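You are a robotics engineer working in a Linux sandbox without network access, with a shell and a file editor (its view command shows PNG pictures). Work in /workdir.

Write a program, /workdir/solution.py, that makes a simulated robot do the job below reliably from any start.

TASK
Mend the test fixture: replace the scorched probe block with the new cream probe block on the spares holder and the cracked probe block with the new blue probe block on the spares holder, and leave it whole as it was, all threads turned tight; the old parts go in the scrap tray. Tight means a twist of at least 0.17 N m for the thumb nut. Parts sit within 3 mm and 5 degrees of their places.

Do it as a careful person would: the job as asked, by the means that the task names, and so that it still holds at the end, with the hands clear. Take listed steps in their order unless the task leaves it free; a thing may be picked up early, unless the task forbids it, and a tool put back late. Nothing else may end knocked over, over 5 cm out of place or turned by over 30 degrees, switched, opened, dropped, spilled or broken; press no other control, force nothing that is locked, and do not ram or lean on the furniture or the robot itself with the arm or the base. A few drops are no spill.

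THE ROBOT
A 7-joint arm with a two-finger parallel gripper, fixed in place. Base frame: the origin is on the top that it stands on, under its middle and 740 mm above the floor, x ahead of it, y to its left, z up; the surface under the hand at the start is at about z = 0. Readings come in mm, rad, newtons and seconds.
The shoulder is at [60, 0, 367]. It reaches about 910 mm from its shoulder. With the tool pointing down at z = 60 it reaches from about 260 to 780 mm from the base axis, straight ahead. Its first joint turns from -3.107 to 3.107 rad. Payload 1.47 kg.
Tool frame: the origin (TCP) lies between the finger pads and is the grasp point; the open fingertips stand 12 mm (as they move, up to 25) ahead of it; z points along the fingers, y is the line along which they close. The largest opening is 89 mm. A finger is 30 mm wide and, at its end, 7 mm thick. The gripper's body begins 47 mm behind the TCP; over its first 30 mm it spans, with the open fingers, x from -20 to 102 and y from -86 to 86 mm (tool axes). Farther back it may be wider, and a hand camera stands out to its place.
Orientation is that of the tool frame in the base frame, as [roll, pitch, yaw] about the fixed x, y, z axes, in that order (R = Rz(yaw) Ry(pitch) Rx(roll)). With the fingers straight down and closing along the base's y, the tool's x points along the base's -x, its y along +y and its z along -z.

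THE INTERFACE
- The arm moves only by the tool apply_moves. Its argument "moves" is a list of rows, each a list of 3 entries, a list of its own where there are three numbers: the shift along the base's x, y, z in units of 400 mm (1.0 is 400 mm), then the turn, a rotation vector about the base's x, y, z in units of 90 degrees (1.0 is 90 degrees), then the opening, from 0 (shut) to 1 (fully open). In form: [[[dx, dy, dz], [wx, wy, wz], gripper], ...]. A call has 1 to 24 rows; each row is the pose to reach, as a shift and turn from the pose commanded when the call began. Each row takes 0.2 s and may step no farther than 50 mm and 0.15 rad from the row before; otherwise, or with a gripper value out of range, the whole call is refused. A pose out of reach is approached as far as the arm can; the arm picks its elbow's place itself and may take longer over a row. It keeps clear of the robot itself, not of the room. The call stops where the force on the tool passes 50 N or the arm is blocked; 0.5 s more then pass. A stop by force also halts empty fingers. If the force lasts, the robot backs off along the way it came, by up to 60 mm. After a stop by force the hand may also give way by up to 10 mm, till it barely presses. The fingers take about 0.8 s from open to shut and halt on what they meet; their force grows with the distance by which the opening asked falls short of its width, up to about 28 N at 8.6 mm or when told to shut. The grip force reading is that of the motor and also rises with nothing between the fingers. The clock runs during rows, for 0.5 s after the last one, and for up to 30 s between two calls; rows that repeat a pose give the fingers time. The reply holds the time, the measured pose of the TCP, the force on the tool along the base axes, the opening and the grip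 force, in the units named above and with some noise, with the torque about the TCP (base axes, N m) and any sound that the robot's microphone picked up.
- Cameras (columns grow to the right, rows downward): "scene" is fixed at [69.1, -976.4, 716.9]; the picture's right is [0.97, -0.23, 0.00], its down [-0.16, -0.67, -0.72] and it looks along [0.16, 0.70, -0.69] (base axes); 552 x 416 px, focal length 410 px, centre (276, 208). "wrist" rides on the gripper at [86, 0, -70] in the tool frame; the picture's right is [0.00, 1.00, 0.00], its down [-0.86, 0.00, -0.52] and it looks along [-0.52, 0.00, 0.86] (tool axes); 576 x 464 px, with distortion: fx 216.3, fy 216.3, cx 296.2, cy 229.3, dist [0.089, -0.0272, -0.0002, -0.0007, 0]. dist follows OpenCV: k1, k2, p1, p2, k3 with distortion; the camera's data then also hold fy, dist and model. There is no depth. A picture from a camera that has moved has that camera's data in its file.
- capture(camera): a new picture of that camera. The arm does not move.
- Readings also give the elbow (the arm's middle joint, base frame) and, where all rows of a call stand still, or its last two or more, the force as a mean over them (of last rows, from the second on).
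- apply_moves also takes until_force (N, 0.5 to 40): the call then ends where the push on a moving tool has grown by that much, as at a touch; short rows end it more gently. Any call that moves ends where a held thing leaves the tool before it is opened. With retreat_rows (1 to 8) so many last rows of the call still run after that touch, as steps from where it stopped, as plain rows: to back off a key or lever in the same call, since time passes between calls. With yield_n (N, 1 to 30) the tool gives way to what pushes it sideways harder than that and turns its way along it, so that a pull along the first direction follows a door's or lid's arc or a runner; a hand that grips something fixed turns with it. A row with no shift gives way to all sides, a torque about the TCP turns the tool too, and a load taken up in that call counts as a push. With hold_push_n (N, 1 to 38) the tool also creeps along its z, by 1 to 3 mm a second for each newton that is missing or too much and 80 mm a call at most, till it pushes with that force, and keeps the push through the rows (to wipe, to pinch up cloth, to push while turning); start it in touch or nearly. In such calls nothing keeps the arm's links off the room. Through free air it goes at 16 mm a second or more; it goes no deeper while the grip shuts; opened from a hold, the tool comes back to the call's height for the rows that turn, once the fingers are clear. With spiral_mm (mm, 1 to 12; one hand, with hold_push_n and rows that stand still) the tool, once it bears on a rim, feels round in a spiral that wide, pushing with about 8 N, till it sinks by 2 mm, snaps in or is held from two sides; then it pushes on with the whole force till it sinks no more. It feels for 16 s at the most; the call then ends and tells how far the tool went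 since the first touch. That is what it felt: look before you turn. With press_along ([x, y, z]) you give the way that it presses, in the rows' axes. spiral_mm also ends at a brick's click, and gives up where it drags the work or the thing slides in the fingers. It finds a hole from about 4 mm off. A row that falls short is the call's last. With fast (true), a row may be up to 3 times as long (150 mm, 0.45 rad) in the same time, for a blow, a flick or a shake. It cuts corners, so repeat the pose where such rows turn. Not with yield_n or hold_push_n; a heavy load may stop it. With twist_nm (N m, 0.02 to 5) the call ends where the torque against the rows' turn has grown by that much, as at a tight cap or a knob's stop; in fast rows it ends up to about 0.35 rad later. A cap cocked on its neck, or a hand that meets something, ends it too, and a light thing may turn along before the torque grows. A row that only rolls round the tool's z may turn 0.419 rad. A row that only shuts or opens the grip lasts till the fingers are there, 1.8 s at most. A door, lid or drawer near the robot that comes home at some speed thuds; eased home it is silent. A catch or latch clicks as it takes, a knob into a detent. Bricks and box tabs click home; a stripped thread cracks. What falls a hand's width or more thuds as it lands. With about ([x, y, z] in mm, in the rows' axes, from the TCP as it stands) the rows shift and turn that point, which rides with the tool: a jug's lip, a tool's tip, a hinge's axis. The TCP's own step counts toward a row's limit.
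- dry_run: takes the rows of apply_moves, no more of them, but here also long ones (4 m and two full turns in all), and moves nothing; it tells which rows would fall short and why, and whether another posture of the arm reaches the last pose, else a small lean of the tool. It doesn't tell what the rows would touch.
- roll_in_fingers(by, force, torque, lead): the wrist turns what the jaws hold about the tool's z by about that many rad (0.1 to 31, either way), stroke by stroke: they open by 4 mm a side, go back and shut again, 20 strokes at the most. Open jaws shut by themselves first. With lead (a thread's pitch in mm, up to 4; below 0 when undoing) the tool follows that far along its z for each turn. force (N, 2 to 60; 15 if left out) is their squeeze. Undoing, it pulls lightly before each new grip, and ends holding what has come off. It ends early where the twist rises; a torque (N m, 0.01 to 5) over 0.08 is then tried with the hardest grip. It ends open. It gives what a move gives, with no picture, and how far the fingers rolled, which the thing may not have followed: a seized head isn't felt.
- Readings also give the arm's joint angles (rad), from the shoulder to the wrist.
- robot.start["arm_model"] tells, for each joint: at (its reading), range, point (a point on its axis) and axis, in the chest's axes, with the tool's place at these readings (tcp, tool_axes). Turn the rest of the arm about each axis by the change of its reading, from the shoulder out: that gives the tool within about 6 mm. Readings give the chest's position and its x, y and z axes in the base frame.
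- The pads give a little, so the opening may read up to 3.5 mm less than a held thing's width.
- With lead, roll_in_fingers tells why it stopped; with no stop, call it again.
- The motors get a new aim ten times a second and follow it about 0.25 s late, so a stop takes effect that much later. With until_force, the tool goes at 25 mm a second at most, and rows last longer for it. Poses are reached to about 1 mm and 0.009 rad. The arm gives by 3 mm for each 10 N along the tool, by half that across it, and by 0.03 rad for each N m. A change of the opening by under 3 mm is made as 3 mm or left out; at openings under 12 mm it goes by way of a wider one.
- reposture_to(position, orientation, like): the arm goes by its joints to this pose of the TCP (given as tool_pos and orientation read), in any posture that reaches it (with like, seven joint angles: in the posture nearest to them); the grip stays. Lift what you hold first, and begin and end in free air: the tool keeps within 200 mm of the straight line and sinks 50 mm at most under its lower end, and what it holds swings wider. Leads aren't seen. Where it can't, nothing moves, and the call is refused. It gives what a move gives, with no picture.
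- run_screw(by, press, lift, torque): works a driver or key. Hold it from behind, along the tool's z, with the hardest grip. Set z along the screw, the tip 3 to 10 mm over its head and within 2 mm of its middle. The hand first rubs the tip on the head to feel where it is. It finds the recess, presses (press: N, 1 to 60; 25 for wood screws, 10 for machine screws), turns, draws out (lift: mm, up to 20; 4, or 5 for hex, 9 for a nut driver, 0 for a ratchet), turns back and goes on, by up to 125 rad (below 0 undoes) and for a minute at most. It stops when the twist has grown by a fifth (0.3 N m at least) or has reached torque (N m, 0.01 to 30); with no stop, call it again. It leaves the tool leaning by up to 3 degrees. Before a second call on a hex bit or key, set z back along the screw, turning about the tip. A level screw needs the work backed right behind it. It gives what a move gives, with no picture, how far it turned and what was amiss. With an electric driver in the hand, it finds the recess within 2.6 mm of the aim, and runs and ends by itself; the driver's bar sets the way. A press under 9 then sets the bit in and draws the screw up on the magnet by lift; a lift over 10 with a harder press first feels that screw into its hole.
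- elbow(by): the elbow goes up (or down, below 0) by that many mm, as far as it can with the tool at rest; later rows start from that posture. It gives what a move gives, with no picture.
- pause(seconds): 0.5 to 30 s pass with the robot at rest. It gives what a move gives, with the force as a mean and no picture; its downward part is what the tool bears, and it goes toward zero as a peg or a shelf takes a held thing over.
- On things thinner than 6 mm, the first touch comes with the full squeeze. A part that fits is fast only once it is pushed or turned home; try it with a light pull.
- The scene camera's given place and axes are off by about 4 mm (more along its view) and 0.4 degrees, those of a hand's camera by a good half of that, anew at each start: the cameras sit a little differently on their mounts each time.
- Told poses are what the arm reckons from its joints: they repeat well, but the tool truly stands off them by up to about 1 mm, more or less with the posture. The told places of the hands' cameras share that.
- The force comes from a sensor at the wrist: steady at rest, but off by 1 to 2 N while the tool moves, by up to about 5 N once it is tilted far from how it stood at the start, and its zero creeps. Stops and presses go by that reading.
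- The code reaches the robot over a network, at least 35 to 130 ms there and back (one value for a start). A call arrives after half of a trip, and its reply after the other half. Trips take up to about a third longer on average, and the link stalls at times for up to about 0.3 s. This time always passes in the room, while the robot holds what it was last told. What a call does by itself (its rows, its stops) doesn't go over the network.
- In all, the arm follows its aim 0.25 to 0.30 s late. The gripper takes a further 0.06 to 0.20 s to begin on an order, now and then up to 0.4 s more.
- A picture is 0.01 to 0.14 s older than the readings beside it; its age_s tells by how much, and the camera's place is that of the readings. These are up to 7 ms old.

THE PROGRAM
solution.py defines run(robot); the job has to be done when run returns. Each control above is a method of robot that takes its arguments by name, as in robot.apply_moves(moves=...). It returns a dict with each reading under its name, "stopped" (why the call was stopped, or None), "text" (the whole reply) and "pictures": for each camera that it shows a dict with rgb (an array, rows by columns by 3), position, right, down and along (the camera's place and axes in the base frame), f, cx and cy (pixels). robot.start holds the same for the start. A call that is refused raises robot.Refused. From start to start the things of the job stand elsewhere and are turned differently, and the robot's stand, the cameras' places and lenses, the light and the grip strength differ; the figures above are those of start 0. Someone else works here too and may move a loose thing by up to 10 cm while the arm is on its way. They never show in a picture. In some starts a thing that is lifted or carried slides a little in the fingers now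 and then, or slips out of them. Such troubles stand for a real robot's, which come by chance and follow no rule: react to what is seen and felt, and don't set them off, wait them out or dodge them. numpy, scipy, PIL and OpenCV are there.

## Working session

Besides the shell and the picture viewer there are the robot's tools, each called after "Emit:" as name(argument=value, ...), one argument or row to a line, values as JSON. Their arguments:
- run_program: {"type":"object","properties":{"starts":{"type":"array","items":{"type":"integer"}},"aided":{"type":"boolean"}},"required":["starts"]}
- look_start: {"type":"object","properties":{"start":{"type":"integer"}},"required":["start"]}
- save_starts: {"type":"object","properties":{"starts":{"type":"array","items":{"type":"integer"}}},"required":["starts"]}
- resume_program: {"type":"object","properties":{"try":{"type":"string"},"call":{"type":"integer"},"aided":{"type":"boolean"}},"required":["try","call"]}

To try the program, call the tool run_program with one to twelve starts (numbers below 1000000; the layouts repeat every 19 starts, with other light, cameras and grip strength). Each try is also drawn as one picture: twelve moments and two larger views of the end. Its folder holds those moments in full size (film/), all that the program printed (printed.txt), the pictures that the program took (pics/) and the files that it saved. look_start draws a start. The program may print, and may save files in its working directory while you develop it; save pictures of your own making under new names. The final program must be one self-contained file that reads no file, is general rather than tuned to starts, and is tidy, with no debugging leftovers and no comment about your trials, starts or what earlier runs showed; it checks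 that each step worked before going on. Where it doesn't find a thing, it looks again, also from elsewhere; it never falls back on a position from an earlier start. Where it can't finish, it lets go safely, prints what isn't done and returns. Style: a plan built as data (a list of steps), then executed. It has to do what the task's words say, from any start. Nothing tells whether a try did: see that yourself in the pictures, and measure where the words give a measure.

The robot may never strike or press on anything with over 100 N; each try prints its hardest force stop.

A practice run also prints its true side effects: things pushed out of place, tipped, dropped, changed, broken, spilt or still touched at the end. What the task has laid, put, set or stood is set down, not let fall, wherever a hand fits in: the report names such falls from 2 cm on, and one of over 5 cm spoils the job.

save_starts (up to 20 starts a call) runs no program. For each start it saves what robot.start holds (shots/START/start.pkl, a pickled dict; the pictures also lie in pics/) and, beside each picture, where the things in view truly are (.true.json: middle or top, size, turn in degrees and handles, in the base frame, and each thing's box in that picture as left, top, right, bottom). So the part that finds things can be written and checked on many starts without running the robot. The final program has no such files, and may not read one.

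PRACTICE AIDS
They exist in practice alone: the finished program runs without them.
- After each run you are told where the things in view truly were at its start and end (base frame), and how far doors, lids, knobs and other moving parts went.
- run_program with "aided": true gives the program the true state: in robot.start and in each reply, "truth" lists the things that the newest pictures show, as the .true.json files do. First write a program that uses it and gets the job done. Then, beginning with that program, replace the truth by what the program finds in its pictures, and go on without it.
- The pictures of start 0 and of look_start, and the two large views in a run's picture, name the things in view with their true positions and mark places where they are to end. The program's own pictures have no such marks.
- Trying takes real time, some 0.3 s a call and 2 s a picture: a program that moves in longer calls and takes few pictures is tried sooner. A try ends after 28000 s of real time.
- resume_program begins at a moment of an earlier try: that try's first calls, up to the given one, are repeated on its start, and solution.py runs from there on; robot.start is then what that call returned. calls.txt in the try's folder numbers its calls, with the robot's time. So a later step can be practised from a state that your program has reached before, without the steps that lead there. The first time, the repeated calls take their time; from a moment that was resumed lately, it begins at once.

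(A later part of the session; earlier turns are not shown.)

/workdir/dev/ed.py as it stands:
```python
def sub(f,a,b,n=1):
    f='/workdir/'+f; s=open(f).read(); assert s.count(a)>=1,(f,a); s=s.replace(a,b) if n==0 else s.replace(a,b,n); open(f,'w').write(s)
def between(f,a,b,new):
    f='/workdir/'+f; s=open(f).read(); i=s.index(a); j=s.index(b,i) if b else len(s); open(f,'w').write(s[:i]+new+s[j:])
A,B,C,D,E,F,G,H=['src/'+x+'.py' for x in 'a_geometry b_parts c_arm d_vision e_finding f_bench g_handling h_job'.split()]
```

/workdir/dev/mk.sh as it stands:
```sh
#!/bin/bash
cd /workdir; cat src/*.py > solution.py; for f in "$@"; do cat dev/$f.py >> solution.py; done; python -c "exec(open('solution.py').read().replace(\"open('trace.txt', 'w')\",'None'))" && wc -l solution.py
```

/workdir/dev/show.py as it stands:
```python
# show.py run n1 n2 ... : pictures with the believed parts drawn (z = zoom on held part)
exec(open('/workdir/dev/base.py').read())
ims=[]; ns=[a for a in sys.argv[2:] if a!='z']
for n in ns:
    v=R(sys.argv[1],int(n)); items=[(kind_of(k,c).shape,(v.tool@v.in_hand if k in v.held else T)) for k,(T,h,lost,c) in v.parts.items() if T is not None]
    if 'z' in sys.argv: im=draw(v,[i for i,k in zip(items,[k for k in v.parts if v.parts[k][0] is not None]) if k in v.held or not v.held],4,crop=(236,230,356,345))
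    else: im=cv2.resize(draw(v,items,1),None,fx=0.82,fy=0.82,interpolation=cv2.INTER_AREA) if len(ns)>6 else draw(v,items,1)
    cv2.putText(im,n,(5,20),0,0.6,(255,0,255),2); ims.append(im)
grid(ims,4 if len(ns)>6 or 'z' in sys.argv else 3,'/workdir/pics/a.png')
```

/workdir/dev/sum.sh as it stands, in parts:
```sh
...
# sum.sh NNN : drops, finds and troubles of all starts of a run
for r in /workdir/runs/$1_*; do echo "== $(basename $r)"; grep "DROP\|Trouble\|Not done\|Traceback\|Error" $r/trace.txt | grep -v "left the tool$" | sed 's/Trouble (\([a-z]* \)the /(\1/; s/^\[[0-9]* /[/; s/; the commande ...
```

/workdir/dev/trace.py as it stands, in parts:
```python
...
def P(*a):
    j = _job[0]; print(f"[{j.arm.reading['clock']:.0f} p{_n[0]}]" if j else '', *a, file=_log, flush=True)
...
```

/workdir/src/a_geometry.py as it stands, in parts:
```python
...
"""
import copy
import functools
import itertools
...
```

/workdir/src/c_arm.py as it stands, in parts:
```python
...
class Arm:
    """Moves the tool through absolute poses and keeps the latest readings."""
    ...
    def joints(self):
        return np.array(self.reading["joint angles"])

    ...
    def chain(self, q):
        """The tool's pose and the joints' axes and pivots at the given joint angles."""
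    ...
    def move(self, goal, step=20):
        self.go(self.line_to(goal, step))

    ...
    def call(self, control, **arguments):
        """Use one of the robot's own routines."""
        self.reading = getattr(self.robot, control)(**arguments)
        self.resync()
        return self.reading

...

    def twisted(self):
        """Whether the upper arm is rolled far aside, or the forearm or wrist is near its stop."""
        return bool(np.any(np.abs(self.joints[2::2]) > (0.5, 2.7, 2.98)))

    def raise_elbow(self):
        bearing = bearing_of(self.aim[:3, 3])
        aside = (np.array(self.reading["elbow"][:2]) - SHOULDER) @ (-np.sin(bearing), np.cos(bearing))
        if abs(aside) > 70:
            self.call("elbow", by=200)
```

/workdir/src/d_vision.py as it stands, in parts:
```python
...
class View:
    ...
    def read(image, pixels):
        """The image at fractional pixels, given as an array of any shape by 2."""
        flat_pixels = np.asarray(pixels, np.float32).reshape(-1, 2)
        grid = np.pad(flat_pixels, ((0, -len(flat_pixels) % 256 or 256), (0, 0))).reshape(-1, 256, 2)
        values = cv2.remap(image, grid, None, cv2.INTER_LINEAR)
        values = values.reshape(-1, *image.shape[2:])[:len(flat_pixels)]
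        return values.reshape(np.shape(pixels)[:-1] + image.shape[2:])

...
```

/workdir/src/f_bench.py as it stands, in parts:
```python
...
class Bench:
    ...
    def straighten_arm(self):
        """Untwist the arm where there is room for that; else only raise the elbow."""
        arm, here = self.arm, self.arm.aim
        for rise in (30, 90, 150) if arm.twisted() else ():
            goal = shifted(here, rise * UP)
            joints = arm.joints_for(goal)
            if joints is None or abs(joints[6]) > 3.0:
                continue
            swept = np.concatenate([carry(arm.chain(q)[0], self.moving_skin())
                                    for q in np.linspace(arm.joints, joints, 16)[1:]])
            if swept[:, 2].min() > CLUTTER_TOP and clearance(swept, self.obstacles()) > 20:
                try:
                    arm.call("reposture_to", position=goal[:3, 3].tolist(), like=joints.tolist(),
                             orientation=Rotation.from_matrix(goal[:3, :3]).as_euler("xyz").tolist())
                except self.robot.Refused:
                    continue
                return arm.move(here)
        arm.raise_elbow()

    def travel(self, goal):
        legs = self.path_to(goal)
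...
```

```bash
cd /workdir; cat >> dev/trace.py <<'EOF'
_call1 = Arm.call
def _call2(s, c, **k):
    try: return _call1(s, c, **k)
    except s.robot.Refused as e: P('REFUSED', c, e); raise
Arm.call = _call2
EOF
cp dev/res.py /tmp/res73.py; echo "ATTEMPTS = 2" >> dev/res.py; dev/mk.sh trace res
```

```text
1919 solution.py
```

Emit:
resume_program(
  try="037_start73",
  call=416,
)

```text
start 73: the program ran to its end; ended at 1100 s after 35 calls; force stops 0; side effects: none; picture: runs/041_start73/film.png
truly, at the start (base frame, mm): cream probe block middle [390.0, 260.0, 51.0], turned 0.0 degrees; cream probe block middle [269.0, 391.0, 17.0], turned 175.0 degrees; blue probe block middle [99.0, 376.0, 17.0], turned 158.0 degrees; blue probe block middle [510.0, 260.0, 51.0], turned 0.0 degrees; guide plate middle [450.0, 260.0, 60.0], turned 0.0 degrees; thumb nut middle [338.0, 260.0, 72.0], turned 0.0 degrees; thumb nut middle [562.0, 260.0, 72.0], turned 0.0 degrees; scorched probe block middle [430.0, 260.0, 51.0], turned 0.0 degrees; cracked probe block middle [470.0, 260.0, 51.0], turned 0.0 degrees; scrap top [720.0, 260.0, 4.0], turned 0.0 degrees; spares holder middle [185.0, 260.0, 6.0], turned 0.0 degrees
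truly, at the end (base frame, mm): cream probe block middle [390.0, 260.0, 51.0], turned 0.0 degrees; cream probe block middle [430.0, 260.0, 51.0], turned 0.0 degrees; blue probe block middle [470.0, 260.0, 51.0], turned 0.0 degrees; blue probe block middle [510.0, 260.0, 51.0], turned 0.0 degrees; guide plate middle [451.0, 261.0, 60.0], turned 0.0 degrees; thumb nut middle [338.0, 260.0, 72.0], turned -15.0 degrees; thumb nut middle [481.0, 81.0, 8.0], turned -49.0 degrees; scorched probe block middle [697.0, 261.0, 21.0], turned 0.0 degrees; cracked probe block middle [740.0, 261.0, 21.0], turned -28.0 degrees; scrap top [720.0, 260.0, 4.0], turned 0.0 degrees; leaflet middle [526.0, 489.0, 133.0], turned -6.0 degrees; spares holder middle [185.0, 260.0, 6.0], turned 0.0 degrees; scrap tray middle [720.0, 260.0, 18.0], turned 0.0 degrees
Not done: screw the second thumb nut tight; check that the scorched block lies in the tray; check that the cracked block lies in the tray; take the hand away
clock 1100.2 pictures 8
```

```bash
cd /workdir; grep REFUSED runs/041_start73/trace.txt | head -4 | cut -c1-350
```

```text
[1068 p4] REFUSED reposture_to it found no way there; nothing moved
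[1068 p4] REFUSED reposture_to it found no way there; nothing moved
[1068 p4] REFUSED reposture_to it found no way there; nothing moved
[1072 p6] REFUSED reposture_to it found no way there; nothing moved
```

```bash
cd /workdir; cat > /tmp/e.py <<'EOF'
exec(open('/workdir/dev/ed.py').read())
between(F,'''                try:
                    arm.call("reposture_to"''','''        arm.raise_elbow()

    def travel''','''                with contextlib.suppress(self.robot.Refused):
                    arm.reposture(joints)
                arm.move(here)
                break
''')
sub(A,'import copy\n','import contextlib\nimport copy\n')
sub(C,'''    def twisted(self):''','''    def reposture(self, joints, splits=3):
        """Go by the joints to these angles; a way that is refused is taken in two halves."""
        goal = self.chain(joints)[0]
        try:
            self.call("reposture_to", position=goal[:3, 3].tolist(), like=joints.tolist(),
                      orientation=Rotation.from_matrix(goal[:3, :3]).as_euler("xyz").tolist())
        except self.robot.Refused:
            if not splits:
                raise
            self.reposture((self.joints + joints) / 2, splits - 1)
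            self.reposture(joints, splits - 1)

    def twisted(self):''')
EOF
python /tmp/e.py; cp /tmp/res73.py dev/res.py; echo "ATTEMPTS = 4" >> dev/res.py; dev/mk.sh trace res
```

```text
1930 solution.py
```

Emit:
resume_program(
  try="037_start73",
  call=416,
)

```text
start 73: the program ran to its end; ended at 1340 s after 101 calls; force stops 0; side effects: none; picture: runs/042_start73/film.png
truly, at the start (base frame, mm): cream probe block middle [390.0, 260.0, 51.0], turned 0.0 degrees; cream probe block middle [269.0, 391.0, 17.0], turned 175.0 degrees; blue probe block middle [99.0, 376.0, 17.0], turned 158.0 degrees; blue probe block middle [510.0, 260.0, 51.0], turned 0.0 degrees; guide plate middle [450.0, 260.0, 60.0], turned 0.0 degrees; thumb nut middle [338.0, 260.0, 72.0], turned 0.0 degrees; thumb nut middle [562.0, 260.0, 72.0], turned 0.0 degrees; scorched probe block middle [430.0, 260.0, 51.0], turned 0.0 degrees; cracked probe block middle [470.0, 260.0, 51.0], turned 0.0 degrees; scrap top [720.0, 260.0, 4.0], turned 0.0 degrees; spares holder middle [185.0, 260.0, 6.0], turned 0.0 degrees
truly, at the end (base frame, mm): cream probe block middle [390.0, 260.0, 51.0], turned 0.0 degrees; cream probe block middle [430.0, 260.0, 51.0], turned 0.0 degrees; blue probe block middle [470.0, 260.0, 51.0], turned 0.0 degrees; blue probe block middle [510.0, 260.0, 51.0], turned 0.0 degrees; guide plate middle [451.0, 261.0, 60.0], turned 0.0 degrees; thumb nut middle [338.0, 260.0, 72.0], turned -15.0 degrees; thumb nut middle [562.0, 260.0, 72.0], turned 47.0 degrees; scorched probe block middle [697.0, 261.0, 21.0], turned 0.0 degrees; cracked probe block middle [740.0, 261.0, 21.0], turned -28.0 degrees; scrap top [720.0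, 260.0, 4.0], turned 0.0 degrees; leaflet middle [526.0, 489.0, 133.0], turned -6.0 degrees; spares holder middle [185.0, 260.0, 6.0], turned 0.0 degrees; scrap tray middle [720.0, 260.0, 18.0], turned 0.0 degrees
The fixture is mended.
clock 1339.7 pictures 20
```

```bash
cd /workdir; head -30 runs/042_start73/trace.txt | grep -v "call pause\|set_opening" | cut -c1-150
```

```text
[1060 p2] Done: restore
[1060 p2] route stops 0 None 
[1060 p4] route stops 1 w 24 grasp [  9.4 -16.4  11.5] to [ 105.7 -185.4   10. ] yaw -45.0 tilt 0.0 
[1062 p4] follow {} it ended elsewhere at [  49.1 -177.4  121.2] yaw -28.2 tilt 141.2 w 22.0 
[1062 p4] Trouble (screw the second thumb nut tight): a move did not arrive: it ended elsewhere
[1067 p4] REFUSED reposture_to it found no way there; nothing moved
[1067 p4] REFUSED reposture_to it found no way there; nothing moved
[1070 p4] call reposture_to  z 164.5 w 22.0 j [-0.759, 0.6, 0.74, 2.192, -1.957, -0.108, -2.431] None {} 
[1072 p4] call reposture_to  z 145.2 w 22.0 j [-0.485, 0.429, 0.483, 2.299, -0.841, 0.103, -1.859] None {} 
[1076 p4] call reposture_to  z 180.9 w 22.0 j [-0.01, 0.091, 0.058, 2.508, 1.377, 0.548, -0.705] None {} 
[1077 p4] route stops 0 None 
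[1077 p6] route stops 1 w 24 grasp [  9.4 -16.4  11.5] to [  45.7 -185.5   10. ] yaw -45.0 tilt 0.0 
[1084 p6] call elbow 200 z 80.4 w 22.0 j [-0.258, 0.62, -0.038, 2.253, 1.401, 1.101, -2.838] None {} 
[1085 p7] refit_held d [ 0.2 -0.   0.2] [-0. -0. -0.] share 0.91 kept 0.91 at [  45.6 -185.6   30.3] yaw -44.9 tilt 0.2 
[1090 p7] feel False short [-0.4 -0.5  8.6] F [0.3, -0.1, 1.7] M [-0.13, 0.0, 0.15] stopped in row 2: the force on the tool changed by 
[1102 p8] call reposture_to  z 102.7 w 88.8 j [0.159, 0.442, 0.002, 2.136, 0.0, 0.862, -0.103] None {} 
[1105 p9] result red n2 s10 [  45.3 -185.3   10. ] yaw -107.6 tilt 0.0 share 0.92 lead 0.38 
[1105 p9] route stops 0 w 24 grasp [ 0.   0.  18.8] to [112.1   0.6  74. ] yaw 0.1 tilt 0.0 
[1109 p10] confirm [  45.9 -185.2   10. ] yaw -29.0 tilt 0.0 d [0.7 0.1 0. ] share 0.92
[1112 p10] feel True short [-0.3  0.1  0.1] F [0.5, 0.3, 0.9] M [-0.05, 0.06, 0.0]  
[1116 p10] feel True short [-0.2 -0.   0.1] F [0.4, 0.6, 0.4] M [-0.09, 0.05, 0.0]  
[1116 p11] refit_held d [-0.1 -0.  -0.1] [-0.  0. -0.] share 0.93 kept 0.93 at [  45.6 -185.1   35.9] yaw -29.0 tilt 0.0 
[1116 p11] route stops 0 w 24 grasp [ 0.2  0.  19. ] to [112.1   0.6  74. ] yaw 0.1 tilt 0.0 
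[1121 p12] refit_held d [-0. -0. -0.] [ 0.  0. -0.] share 0.91 kept 0.91 at [112.    0.8  90.9] yaw 0.1 tilt 0.3 
[1124 p12] feel True short [-0.   0.1  0.5] F [0.6, 0.1, 1.1] M [-0.04, 0.07, -0.01] stopped in row 7: the force on the tool changed by 
```

```bash
cd /workdir; dev/mk.sh trace drop
```

```text
1931 solution.py
```

Emit:
run_program(
  starts=[80,81,82,83,84,85,86,87,88,89],
  aided=true,
)

```text
start 80: the program ran to its end; ended at 1413 s after 516 calls; force stops 0; side effects: none; picture: runs/043_start80/film.png
truly, at the start (base frame, mm): cream probe block middle [190.0, 440.0, 51.0], turned 90.0 degrees; cream probe block middle [76.0, 286.0, 17.0], turned 172.0 degrees; blue probe block middle [316.0, 218.0, 21.0], turned 72.0 degrees; blue probe block middle [190.0, 560.0, 51.0], turned 90.0 degrees; guide plate middle [190.0, 500.0, 60.0], turned 90.0 degrees; thumb nut middle [190.0, 388.0, 72.0], turned 90.0 degrees; thumb nut middle [190.0, 612.0, 72.0], turned 90.0 degrees; scorched probe block middle [190.0, 480.0, 51.0], turned 90.0 degrees; cracked probe block middle [190.0, 520.0, 51.0], turned 90.0 degrees; scrap top [190.0, 770.0, 4.0], turned 90.0 degrees; leaflet middle [-86.0, 567.0, 133.0], turned 72.0 degrees; spares holder middle [253.0, 257.0, 6.0], turned 91.0 degrees
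truly, at the end (base frame, mm): 
Not done: put the guide plate back; screw the first thumb nut tight; screw the second thumb nut tight; check that the scorched block lies in the tray; check that the cracked block lies in the tray; take the hand away
clock 1413.0 pictures 133

start 81: the program ran to its end; ended at 1779 s after 680 calls; force stops 0; side effects: none; picture: runs/043_start81/film.png
truly, at the start (base frame, mm): cream probe block middle [424.0, 14.0, 51.0], turned -45.0 degrees; cream probe block middle [367.0, 212.0, 17.0], turned -121.0 degrees; blue probe block middle [497.0, 48.0, 17.0], turned -161.0 degrees; blue probe block middle [509.0, -71.0, 51.0], turned -45.0 degrees; guide plate middle [467.0, -28.0, 60.0], turned -45.0 degrees; thumb nut middle [387.0, 51.0, 72.0], turned -45.0 degrees; thumb nut middle [546.0, -107.0, 72.0], turned -45.0 degrees; scorched probe block middle [453.0, -14.0, 51.0], turned -45.0 degrees; cracked probe block middle [481.0, -42.0, 51.0], turned -45.0 degrees; scrap top [658.0, -219.0, 4.0], turned -45.0 degrees; spares holder middle [279.0, 159.0, 6.0], turned -45.0 degrees
truly, at the end (base frame, mm): cream probe block middle [424.0, 14.0, 51.0], turned -45.0 degrees; cream probe block middle [453.0, -14.0, 51.0], turned -46.0 degrees; blue probe block middle [481.0, -42.0, 51.0], turned -45.0 degrees; blue probe block middle [509.0, -71.0, 51.0], turned -45.0 degrees; guide plate middle [468.0, -29.0, 60.0], turned -45.0 degrees; thumb nut middle [387.0, 51.0, 72.0], turned -148.0 degrees; thumb nut middle [546.0, -107.0, 72.0], turned -167.0 degrees; scorched probe block middle [690.0, -241.0, 21.0], turned -32.0 degrees; cracked probe block middle [641.0, -201.0, 21.0], turned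 -46.0 degrees; scrap top [658.0, -220.0, 4.0], turned -45.0 degrees; spares holder middle [279.0, 159.0, 6.0], turned -45.0 degrees; leaflet middle [759.0, 72.0, 133.0], turned -27.0 degrees; scrap tray middle [658.0, -220.0, 18.0], turned -45.0 degrees
The fixture is mended.
clock 1779.2 pictures 146

start 82: the program ran to its end; ended at 1348 s after 492 calls; force stops 0; side effects: none; picture: runs/043_start82/film.png
truly, at the start (base frame, mm): cream probe block middle [389.0, -304.0, 51.0], turned -45.0 degrees; cream probe block middle [488.0, -259.0, 17.0], turned -65.0 degrees; blue probe block middle [102.0, -212.0, 17.0], turned 55.0 degrees; blue probe block middle [474.0, -389.0, 51.0], turned -45.0 degrees; guide plate middle [431.0, -346.0, 60.0], turned -45.0 degrees; thumb nut middle [352.0, -267.0, 72.0], turned -45.0 degrees; thumb nut middle [511.0, -426.0, 72.0], turned -45.0 degrees; scorched probe block middle [417.0, -332.0, 51.0], turned -45.0 degrees; cracked probe block middle [446.0, -361.0, 51.0], turned -45.0 degrees; scrap top [622.0, -537.0, 4.0], turned -45.0 degrees; spares holder middle [244.0, -159.0, 6.0], turned -45.0 degrees
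truly, at the end (base frame, mm): cream probe block middle [389.0, -304.0, 51.0], turned -45.0 degrees; cream probe block middle [417.0, -332.0, 51.0], turned -44.0 degrees; blue probe block middle [445.0, -361.0, 51.0], turned -45.0 degrees; blue probe block middle [474.0, -389.0, 51.0], turned -45.0 degrees; guide plate middle [432.0, -347.0, 60.0], turned -45.0 degrees; thumb nut middle [352.0, -267.0, 72.0], turned -71.0 degrees; thumb nut middle [511.0, -426.0, 72.0], turned -64.0 degrees; scorched probe block middle [605.0, -522.0, 21.0], turned -46.0 degrees; cracked probe block middle [640.0, -557.0, 21.0], turned -45.0 degrees; scrap top [622.0, -537.0, 4.0], turned -45.0 degrees; scrap tray middle [622.0, -537.0, 18.0], turned -45.0 degrees; spares holder middle [244.0, -159.0, 6.0], turned -45.0 degrees; leaflet middle [553.0, -77.0, 133.0], turned -41.0 degrees
The fixture is mended.
clock 1348.3 pictures 102

start 83: the program ran to its end; ended at 1592 s after 594 calls; force stops 0; side effects: none; picture: runs/043_start83/film.png
truly, at the start (base frame, mm): cream probe block middle [190.0, 440.0, 51.0], turned 90.0 degrees; cream probe block middle [369.0, 539.0, 17.0], turned 23.0 degrees; blue probe block middle [287.0, 167.0, 17.0], turned -41.0 degrees; blue probe block middle [190.0, 560.0, 51.0], turned 90.0 degrees; guide plate middle [190.0, 500.0, 60.0], turned 90.0 degrees; thumb nut middle [190.0, 388.0, 72.0], turned 90.0 degrees; thumb nut middle [190.0, 612.0, 72.0], turned 90.0 degrees; scorched probe block middle [190.0, 480.0, 51.0], turned 90.0 degrees; cracked probe block middle [190.0, 520.0, 51.0], turned 90.0 degrees; scrap top [190.0, 770.0, 4.0], turned 90.0 degrees; leaflet middle [-62.0, 441.0, 133.0],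 turned 105.0 degrees; spares holder middle [190.0, 235.0, 6.0], turned 90.0 degrees
truly, at the end (base frame, mm): cream probe block middle [190.0, 440.0, 51.0], turned 90.0 degrees; cream probe block middle [190.0, 480.0, 51.0], turned 90.0 degrees; blue probe block middle [190.0, 520.0, 51.0], turned 90.0 degrees; blue probe block middle [190.0, 560.0, 51.0], turned 90.0 degrees; guide plate middle [190.0, 501.0, 60.0], turned 90.0 degrees; thumb nut middle [190.0, 388.0, 72.0], turned 119.0 degrees; thumb nut middle [190.0, 612.0, 72.0], turned 28.0 degrees; scorched probe block middle [191.0, 747.0, 21.0], turned 90.0 degrees; cracked probe block middle [190.0, 794.0, 21.0], turned 90.0 degrees; scrap top [190.0, 770.0, 4.0], turned 90.0 degrees; spares holder middle [190.0, 235.0, 6.0], turned 90.0 degrees; leaflet middle [-62.0, 441.0, 133.0], turned 105.0 degrees; scrap tray middle [190.0, 770.0, 18.0], turned 90.0 degrees
The fixture is mended.
clock 1591.7 pictures 127

start 84: the program ran to its end; ended at 1398 s after 491 calls; force stops 0; side effects: none; picture: runs/043_start84/film.png
truly, at the start (base frame, mm): cream probe block middle [248.0, -375.0, 51.0], turned -45.0 degrees; cream probe block middle [225.0, -216.0, 17.0], turned -164.0 degrees; blue probe block middle [13.0, -328.0, 17.0], turned 8.0 degrees; blue probe block middle [332.0, -460.0, 51.0], turned -45.0 degrees; guide plate middle [290.0, -417.0, 60.0], turned -45.0 degrees; thumb nut middle [211.0, -338.0, 72.0], turned -45.0 degrees; thumb nut middle [369.0, -496.0, 72.0], turned -45.0 degrees; scorched probe block middle [276.0, -403.0, 51.0], turned -45.0 degrees; cracked probe block middle [304.0, -431.0, 51.0], turned -45.0 degrees; scrap top [481.0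, -608.0, 4.0], turned -45.0 degrees; leaflet middle [517.0, -234.0, 133.0], turned -37.0 degrees
truly, at the end (base frame, mm): cream probe block middle [248.0, -375.0, 51.0], turned -45.0 degrees; cream probe block middle [276.0, -403.0, 51.0], turned -45.0 degrees; blue probe block middle [304.0, -432.0, 51.0], turned -45.0 degrees; blue probe block middle [332.0, -460.0, 51.0], turned -45.0 degrees; guide plate middle [290.0, -418.0, 60.0], turned -45.0 degrees; thumb nut middle [211.0, -338.0, 72.0], turned -81.0 degrees; thumb nut middle [369.0, -496.0, 72.0], turned -104.0 degrees; scorched probe block middle [455.0, -580.0, 21.0], turned -46.0 degrees; cracked probe block middle [498.0, -625.0, 21.0], turned -45.0 degrees; scrap top [481.0, -608.0, 4.0], turned -45.0 degrees; spares holder middle [103.0, -230.0, 6.0], turned -45.0 degrees; scrap tray middle [481.0, -608.0, 18.0], turned -45.0 degrees; leaflet middle [517.0, -234.0, 133.0], turned -37.0 degrees
The fixture is mended.
clock 1397.5 pictures 106

start 85: the program ran to its end; ended at 2077 s after 842 calls; force stops 0; side effects: none; picture: runs/043_start85/film.png
truly, at the start (base frame, mm): cream probe block middle [495.0, -56.0, 51.0], turned -45.0 degrees; cream probe block middle [215.0, 55.0, 17.0], turned 3.0 degrees; blue probe block middle [252.0, -80.0, 17.0], turned 65.0 degrees; blue probe block middle [580.0, -141.0, 51.0], turned -45.0 degrees; guide plate middle [537.0, -99.0, 60.0], turned -45.0 degrees; thumb nut middle [458.0, -20.0, 72.0], turned -45.0 degrees; thumb nut middle [617.0, -178.0, 72.0], turned -45.0 degrees; scorched probe block middle [523.0, -85.0, 51.0], turned -45.0 degrees; cracked probe block middle [552.0, -113.0, 51.0], turned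 -45.0 degrees; scrap top [728.0, -290.0, 4.0], turned -45.0 degrees; spares holder middle [350.0, 88.0, 6.0], turned -45.0 degrees; leaflet middle [740.0, -18.0, 133.0], turned -40.0 degrees
truly, at the end (base frame, mm): cream probe block middle [495.0, -56.0, 51.0], turned -45.0 degrees; cream probe block middle [523.0, -85.0, 51.0], turned -45.0 degrees; blue probe block middle [552.0, -113.0, 51.0], turned -45.0 degrees; blue probe block middle [580.0, -141.0, 51.0], turned -45.0 degrees; guide plate middle [538.0, -99.0, 60.0], turned -45.0 degrees; thumb nut middle [458.0, -20.0, 72.0], turned 39.0 degrees; thumb nut middle [617.0, -178.0, 72.0], turned -109.0 degrees; scorched probe block middle [711.0, -272.0, 21.0], turned -46.0 degrees; cracked probe block middle [752.0, -309.0, 15.0], turned -40.0 degrees; scrap top [728.0, -290.0, 4.0], turned -45.0 degrees; leaflet middle [743.0, -15.0, 133.0], turned -41.0 degrees; spares holder middle [350.0, 88.0, 6.0], turned -45.0 degrees; scrap tray middle [728.0, -290.0, 18.0], turned -45.0 degrees
The fixture is mended.
clock 2077.0 pictures 180

start 86: the program ran to its end; ended at 1611 s after 613 calls; force stops 0; side effects: none; picture: runs/043_start86/film.png
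truly, at the start (base frame, mm): cream probe block middle [260.0, -340.0, 51.0], turned -90.0 degrees; cream probe block middle [337.0, -421.0, 17.0], turned -21.0 degrees; blue probe block middle [389.0, -244.0, 17.0], turned 43.0 degrees; blue probe block middle [260.0, -460.0, 51.0], turned -90.0 degrees; guide plate middle [260.0, -400.0, 60.0], turned -90.0 degrees; thumb nut middle [260.0, -288.0, 72.0], turned -90.0 degrees; thumb nut middle [260.0, -512.0, 72.0], turned -90.0 degrees; scorched probe block middle [260.0, -380.0, 51.0], turned -90.0 degrees; cracked probe block middle [260.0, -420.0, 51.0], turned -90.0 degrees; scrap top [260.0, -670.0, 4.0], turned -90.0 degrees; torch middle [30.0, -780.0, 22.0], turned -103.0 degrees
truly, at the end (base frame, mm): cream probe block middle [260.0, -340.0, 51.0], turned -90.0 degrees; cream probe block middle [260.0, -380.0, 51.0], turned -89.0 degrees; blue probe block middle [260.0, -420.0, 51.0], turned -90.0 degrees; blue probe block middle [260.0, -460.0, 51.0], turned -90.0 degrees; guide plate middle [260.0, -401.0, 60.0], turned -90.0 degrees; thumb nut middle [260.0, -288.0, 72.0], turned -121.0 degrees; thumb nut middle [260.0, -512.0, 72.0], turned -115.0 degrees; scorched probe block middle [260.0, -646.0, 21.0], turned -88.0 degrees; cracked probe block middle [261.0, -696.0, 21.0], turned -90.0 degrees; scrap top [260.0, -670.0, 4.0], turned -90.0 degrees; spares holder middle [260.0, -135.0, 6.0], turned -90.0 degrees; scrap tray middle [260.0, -670.0, 18.0], turned -90.0 degrees; leaflet middle [556.0, -415.0, 133.0], turned -94.0 degrees
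The fixture is mended.
clock 1610.5 pictures 128

start 87: the program ran to its end; ended at 781 s after 471 calls; force stops 0; side effects: tf nut0 on the floor; picture: runs/043_start87/film.png
truly, at the start (base frame, mm): cream probe block middle [375.0, 248.0, 51.0], turned 45.0 degrees; cream probe block middle [403.0, 25.0, 17.0], turned -107.0 degrees; blue probe block middle [332.0, 93.0, 17.0], turned -51.0 degrees; blue probe block middle [459.0, 333.0, 51.0], turned 45.0 degrees; guide plate middle [417.0, 290.0, 60.0], turned 45.0 degrees; thumb nut middle [338.0, 211.0, 72.0], turned 45.0 degrees; thumb nut middle [496.0, 369.0, 72.0], turned 45.0 degrees; scorched probe block middle [403.0, 276.0, 51.0], turned 45.0 degrees; cracked probe block middle [431.0, 304.0, 51.0], turned 45.0 degrees; scrap top [608.0, 481.0, 4.0], turned 45.0 degrees; leaflet middle [327.0, 491.0, 133.0], turned 34.0 degrees; scrap tray middle [608.0, 481.0, 18.0], turned 45.0 degrees; spares holder middle [230.0, 103.0, 6.0], turned 45.0 degrees
truly, at the end (base frame, mm): cream probe block middle [375.0, 248.0, 51.0], turned 45.0 degrees; cream probe block middle [403.0, 25.0, 17.0], turned -107.0 degrees; blue probe block middle [332.0, 93.0, 17.0], turned -51.0 degrees; blue probe block middle [459.0, 333.0, 51.0], turned 45.0 degrees; guide plate middle [417.0, 290.0, 60.0], turned 45.0 degrees; thumb nut middle [496.0, 369.0, 72.0], turned 45.0 degrees; scorched probe block middle [403.0, 276.0, 51.0], turned 45.0 degrees; cracked probe block middle [431.0, 304.0, 51.0], turned 45.0 degrees; scrap top [608.0, 481.0, 4.0], turned 45.0 degrees; leaflet middle [327.0, 491.0, 133.0], turned 34.0 degrees; spares holder middle [230.0, 103.0, 6.0], turned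 45.0 degrees; scrap tray middle [608.0, 481.0, 18.0], turned 45.0 degrees
Not done: lay the first thumb nut aside; unscrew the second thumb nut; lay the second thumb nut aside; lay the guide plate aside; tell the damaged blocks from the sound ones; put the scorched block in the scrap tray; fit the new cream block; put the cracked block in the scrap tray; fit the new blue block; put the guide plate back; screw the first thumb nut tight; screw the second thumb nut tight; check that the scorched block lies in the tray; check that the cracked block lies in the tray; take the hand away
clock 781.3 pictures 194

start 88: the program ran to its end; ended at 1440 s after 555 calls; force stops 1, the hardest at 76 N; side effects: none; picture: runs/043_start88/film.png
truly, at the start (base frame, mm): cream probe block middle [310.0, -340.0, 51.0], turned -90.0 degrees; cream probe block middle [205.0, -176.0, 17.0], turned 172.0 degrees; blue probe block middle [420.0, -221.0, 17.0], turned -17.0 degrees; blue probe block middle [310.0, -460.0, 51.0], turned -90.0 degrees; guide plate middle [310.0, -400.0, 60.0], turned -90.0 degrees; thumb nut middle [310.0, -288.0, 72.0], turned -90.0 degrees; thumb nut middle [310.0, -512.0, 72.0], turned -90.0 degrees; scorched probe block middle [310.0, -380.0, 51.0], turned -90.0 degrees; cracked probe block middle [310.0, -420.0, 51.0], turned -90.0 degrees; scrap top [310.0, -670.0, 4.0], turned -90.0 degrees
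truly, at the end (base frame, mm): cream probe block middle [310.0, -340.0, 51.0], turned -90.0 degrees; cream probe block middle [310.0, -380.0, 51.0], turned -90.0 degrees; blue probe block middle [310.0, -420.0, 51.0], turned -90.0 degrees; blue probe block middle [310.0, -460.0, 51.0], turned -90.0 degrees; guide plate middle [310.0, -401.0, 60.0], turned -90.0 degrees; thumb nut middle [310.0, -288.0, 72.0], turned -115.0 degrees; thumb nut middle [310.0, -512.0, 72.0], turned 179.0 degrees; scorched probe block middle [310.0, -646.0, 21.0], turned -90.0 degrees; cracked probe block middle [310.0, -695.0, 21.0], turned -89.0 degrees; scrap top [310.0, -670.0, 4.0], turned -90.0 degrees; spares holder middle [310.0, -135.0, 6.0], turned -90.0 degrees; scrap tray middle [310.0, -670.0, 18.0], turned -90.0 degrees; leaflet middle [640.0, -453.0, 133.0], turned -93.0 degrees
The fixture is mended.
clock 1439.5 pictures 115

start 89: the program ran to its end; ended at 1352 s after 504 calls; force stops 1, the hardest at 50 N; side effects: none; picture: runs/043_start89/film.png
truly, at the start (base frame, mm): cream probe block middle [248.0, -375.0, 51.0], turned -45.0 degrees; cream probe block middle [259.0, -257.0, 17.0], turned 106.0 degrees; blue probe block middle [17.0, -342.0, 17.0], turned -50.0 degrees; blue probe block middle [332.0, -460.0, 51.0], turned -45.0 degrees; guide plate middle [290.0, -417.0, 60.0], turned -45.0 degrees; thumb nut middle [211.0, -338.0, 72.0], turned -45.0 degrees; thumb nut middle [369.0, -496.0, 72.0], turned -45.0 degrees; scorched probe block middle [276.0, -403.0, 51.0], turned -45.0 degrees; cracked probe block middle [304.0, -431.0, 51.0], turned -45.0 degrees; scrap top [481.0, -608.0, 4.0], turned -45.0 degrees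; leaflet middle [432.0, -162.0, 133.0], turned -53.0 degrees; spares holder middle [103.0, -230.0, 6.0], turned -45.0 degrees
truly, at the end (base frame, mm): cream probe block middle [248.0, -375.0, 51.0], turned -45.0 degrees; cream probe block middle [276.0, -403.0, 51.0], turned -45.0 degrees; blue probe block middle [304.0, -431.0, 51.0], turned -45.0 degrees; blue probe block middle [333.0, -460.0, 51.0], turned -45.0 degrees; guide plate middle [290.0, -418.0, 60.0], turned -45.0 degrees; thumb nut middle [211.0, -338.0, 72.0], turned 63.0 degrees; thumb nut middle [369.0, -496.0, 72.0], turned -64.0 degrees; scorched probe block middle [452.0, -581.0, 21.0], turned -43.0 degrees; cracked probe block middle [500.0, -627.0, 21.0], turned -45.0 degrees; scrap top [481.0, -608.0, 4.0], turned -45.0 degrees; spares holder middle [103.0, -230.0, 6.0], turned -45.0 degrees; scrap tray middle [481.0, -608.0, 18.0], turned -45.0 degrees; leaflet middle [432.0, -162.0, 133.0], turned -53.0 degrees
The fixture is mended.
clock 1351.5 pictures 103
```

```bash
cd /workdir; for s in 80 87 85; do r=runs/043_start$s; echo "== $s"; grep "DROP\|Trouble\|Not done\|Traceback\|Error" $r/trace.txt | grep -v "left the tool$" | sed 's/Trouble (\([a-z]* \)the /(\1/; s/^\[[0-9]* /[/; s/; the commanded pose.*//' | cut -c1-135 | uniq -c -f1 | sed 's/^ *1 //; s/^ *//'; done; for r in 043_start88 043_start89 037_start74; do echo == $r; grep -B4 -A1 -i "force on the tool passed\|contact force\|passed 50\|force limit\|stopped.* N" runs/$r/trace.txt | grep -v "changed b" | cut -c1-210 | head -8; done
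```

```text
== 80
[p28] DROP second nut at [  55.3 -124.7   14.2] yaw -120.2 tilt 0.0 w 22.9
[p28] (lay second thumb nut aside): the part left the fingers
[p45] DROP scorched block at [178.6  -4.4 103.1] yaw 0.7 tilt 0.2 w 34.5
[p56] DROP new cream block at [-214.6  113.7   33.5] yaw 82.0 tilt 0.1 w 11.9
[p56] (fit new cream block): the part left the fingers
[p66] (put cracked block in the scrap tray): the part left the fingers
[p73] DROP cracked block at [304.4   0.7  64.8] yaw 114.6 tilt 90.0 w 33.9
[p80] DROP new blue block at [-52.7 -60.3 103.5] yaw -4.1 tilt 2.9 w 33.9
[p101] (put guide plate back): a move did not arrive: stopped in row 6: the held thing left the tool
[p107] (put guide plate back): a move did not arrive: stopped in row 12: the held thing left the tool
10 [p114] (put guide plate back): no grip suits the part
[p133] Not done: put the guide plate back; screw the first thumb nut tight; screw the second thumb nut tight; check that the scorched b
== 87
[p21] DROP first nut at [-110.3   -6.7  108.4] yaw 70.0 tilt 0.1 w 14.3
8 [p38] (lay first thumb nut aside): the part is nowhere to be seen
[p159] (lay first thumb nut aside): a move did not arrive: it ended elsewhere
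2 [p176] (lay first thumb nut aside): the part is nowhere to be seen
[p194] Not done: lay the first thumb nut aside; unscrew the second thumb nut; lay the second thumb nut aside; lay the guide plate aside
== 85
[p19] DROP first nut at [-113.5    0.2   98.6] yaw 156.3 tilt 0.2 w 13.7
[p19] (unscrew first thumb nut): the part left the fingers
[p31] DROP second nut at [ 111.3 -130.7   29.9] yaw 29.9 tilt 0.3 w 13.7
[p58] DROP cracked block at [109.1  10.6 103.3] yaw -0.3 tilt 0.0 w 33.8
2 [p67] (put cracked block in the scrap tray): no grip suits the part
[p113] (put cracked block in the scrap tray): the part could not be turned the right way
[p133] DROP new blue block at [-124.3 -125.8  140.9] yaw 69.9 tilt 6.0 w 33.8
[p148] (fit new blue block): the part has slid too far in the fingers
[p163] (screw first thumb nut tight): the part is not where it was expected
== 043_start88
[524 p27] call pause  z 150.1 w 23.5 j [-1.166, 0.529, 0.0, 1.859, 0.012, 0.754, -1.543] None {} 
[538 p30] result red n2 s10 [188.1 -14.7  12. ] yaw -28.1 tilt 90.0 share 0.85 lead 0.21 
[538 p30] Done: lay the second thumb nut aside
[538 p32] route stops 0 w 50 grasp [ 0.  -0.  21.1] to [  80.1 -145.     4. ] yaw 0.0 tilt 0.0 
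[541 p32] follow {} stopped in row 5: the force on the tool passed its limit at 76 N (the readings are from after the stop); the commanded pose is now the measured one at [131.6  -9.1 102.2] yaw -10.9 tilt 174.
[541 p32] Trouble (lay the guide plate aside): a move did not arrive: stopped in row 5: the force on the tool passed its limit at 76 N (the readings are from after the stop); the commanded pose is now the measu
[543 p32] call pause  z 106.3 w 62.8 j [-0.742, 0.707, -0.431, 1.815, 0.431, 0.634, 0.312] None {} 
== 043_start89
[1092 p92] refit_held d [-0.  0. -0.] [-0. -0. -0.] share 0.94 kept 0.94 at [112.4  -0.5  90.7] yaw 44.8 tilt 0.2 
[1099 p92] DROP second nut at [112.3  -0.5  79.9] yaw 44.8 tilt 0.3 w 22.4
[1099 p92] Trouble (screw the second thumb nut tight): the part left the fingers
[1100 p92] call pause  z 98.8 w 22.4 j [-0.702, 0.731, -0.354, 1.744, 0.36, 0.723, -0.19] None {} 
[1102 p92] follow {} stopped in row 6: the force on the tool passed its limit at 50 N (the readings are from after the stop); the commanded pose is now the measured one at [108.7   0.6 106.7] yaw -15.4 tilt 179
[1104 p92] call pause  z 106.7 w 22.0 j [-0.695, 0.714, -0.363, 1.749, 0.347, 0.749, -0.182] None {} 
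[1104 p92] route stops 0 w 24 grasp [ 0.1 -0.  18.9] to [112.5  -0.4  74. ] yaw 44.9 tilt 0.0 
[1105 p92] follow {} stopped in row 4: the held thing left the tool; the commanded pose is now the measured one at [112.6  -0.2 121.6] yaw -15.4 tilt 179.7 w 12.2 
== 037_start74
[530 p29] result red n2 s15 [ 86.3 -35.8  39.4] yaw -159.1 tilt 178.2 share 0.71 lead 0.30 (3.6s)
[530 p31] route stops 0 None 
[530 p33] route stops 1 w 24 grasp [  0.   12.8 -22.4] to [ 170.5 -249.7   12. ] yaw -45.0 tilt 90.0 
[530 p33] route stops 2 w 24 grasp [ 11.3   6.5 -22.3] to [ 170.5 -249.7    5. ] yaw 180.0 tilt 180.0 
[546 p33] follow {} stopped in row 9: the force on the tool passed its limit at 50 N (the readings are from after the stop); the commanded pose is now the measured one at [112.3 -18.1  97. ] yaw -27.6 tilt 178.
[546 p33] Trouble (lay the second thumb nut aside): a move did not arrive: stopped in row 9: the force on the tool passed its limit at 50 N (the readings are from after the stop); the commanded pose is now the 
[548 p33] call pause  z 96.5 w 38.1 j [-1.22, 0.634, 0.079, 1.878, -0.077, 0.611, 0.958] None {} 
```

```bash
cd /workdir; awk -F'[p\\]]' '{n=$2+0; if(n>=99 && n<=116) print}' runs/043_start80/trace.txt | grep -v "route stops 3\|call pause\|set_opening\|route stops 0 None" | cut -c1-165 | head -30; python dev/show.py 043_start80 101 103 107 109 110 113
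```

```text
[996 p99] confirm [-59.3  -0.3  45. ] yaw -1.9 tilt 0.0 d [0.3 0.7 0. ] share 0.68
[996 p99] confirm [60. -0. 45.] yaw -0.6 tilt 0.0 d [ 0. -0.  0.] share 0.82
[996 p99] confirm [-19.5   0.1  45. ] yaw -1.6 tilt 0.0 d [-0.4  0.8  0. ] share 0.71
[996 p99] confirm [20.4 -0.3 45. ] yaw -0.1 tilt 0.0 d [0.7 1.7 0. ] share 0.93
[996 p99] route stops 0 w 50 grasp [ 0.  -0.  21.1] to [ 0. -0. 60.] yaw 0.0 tilt 0.0 
[1001 p100] confirm [ -48.5 -260.4    4. ] yaw 0.1 tilt 0.0 d [-0.1 -0.   0. ] share 0.86
[1005 p100] feel True short [ 0.1  0.3 -0.2] F [-0.2, -0.2, 0.0] M [0.04, -0.04, 0.0]  
[1009 p100] feel True short [-0.1  0.1 -0.2] F [-0.2, 0.0, -2.0] M [0.02, -0.03, -0.01]  
[1009 p101] refit_held d [-0.2 -0.  -0.1] [0.  0.2 0. ] share 0.69 kept 0.69 at [ -48.7 -260.2   30.1] yaw 0.1 tilt 0.1 
[1009 p101] route stops 0 w 50 grasp [ 0.4 -0.1 20.8] to [ 0. -0. 60.] yaw 0.0 tilt 0.0 
[1011 p101] follow {} stopped in row 6: the held thing left the tool; the commanded pose is now the measured one at [ -25.6 -199.2  116.9] yaw -0.1 tilt 179.8 w 40.0
[1011 p101] Trouble (put the guide plate back): a move did not arrive: stopped in row 6: the held thing left the tool; the commanded pose is now the measured one
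[1029 p102] call reposture_to  z 178.1 w 88.7 j [0.981, 0.543, -0.002, 1.742, 0.002, 0.86, 2.025] None {} 
[1031 p103] result pale n2 s2 [ -49.1 -264.8    4. ] yaw -179.2 tilt 0.0 share 0.87 lead 0.87 
[1040 p105] confirm [-60.   -0.1  45. ] yaw -0.7 tilt 0.0 d [-0.1 -0.7  0. ] share 0.79
[1040 p105] confirm [59.8 -0.1 45. ] yaw -0.9 tilt 0.0 d [ 0.1 -0.2 -0. ] share 0.77
[1040 p105] confirm [-19.4  -0.1  45. ] yaw 0.1 tilt 0.0 d [0.2 0.  0. ] share 0.77
[1040 p105] confirm [20.  -0.2 45. ] yaw -0.3 tilt 0.0 d [-0.1 -0.4 -0. ] share 0.91
[1040 p105] route stops 0 w 50 grasp [ 0.  -0.  21.1] to [ 0. -0. 60.] yaw 0.0 tilt 0.0 
[1045 p106] confirm [ -49.3 -264.8    4. ] yaw 0.7 tilt 0.0 d [-0.  -0.2 -0. ] share 0.83
[1049 p106] feel True short [ 0.1  0.6 -0.3] F [-0.1, -0.2, 0.7] M [0.04, 0.0, -0.01]  
[1053 p106] feel True short [-0.1  0.  -0.2] F [-0.2, -0.5, -2.1] M [0.09, -0.03, 0.0]  
[1053 p107] refit_held d [-0.1 -0.1  0.2] [ 0.   0.1 -0. ] share 0.69 kept 0.69 at [ -49.9 -264.6   29.8] yaw 0.7 tilt 0.1 
[1053 p107] route stops 0 w 50 grasp [ 0.8 -0.1 21. ] to [ 0. -0. 60.] yaw 0.0 tilt 0.0 
[1056 p107] follow {} stopped in row 12: the held thing left the tool; the commanded pose is now the measured one at [  1.2  -7.5 116.4] yaw 0.0 tilt 179.9 w 40.0 
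[1056 p107] Trouble (put the guide plate back): a move did not arrive: stopped in row 12: the held thing left the tool; the commanded pose is now the measured one
[1064 p107] call reposture_to  z 176.4 w 49.9 j [1.269, 0.37, 0.037, 2.023, -0.024, 0.752, -0.246] None {} 
[1079 p109] result pale n2 s3 [-25.3   1.3  77.9] yaw -179.9 tilt 0.6 share 0.34 lead 0.34 (5.4s)
[1102 p112] result pale n2 s3 [ -2.7 -23.7  34.4] yaw 179.9 tilt 5.7 share 0.65 lead 0.46 (4.5s)
[1102 p114] Trouble (put the guide plate back): no grip suits the part
```

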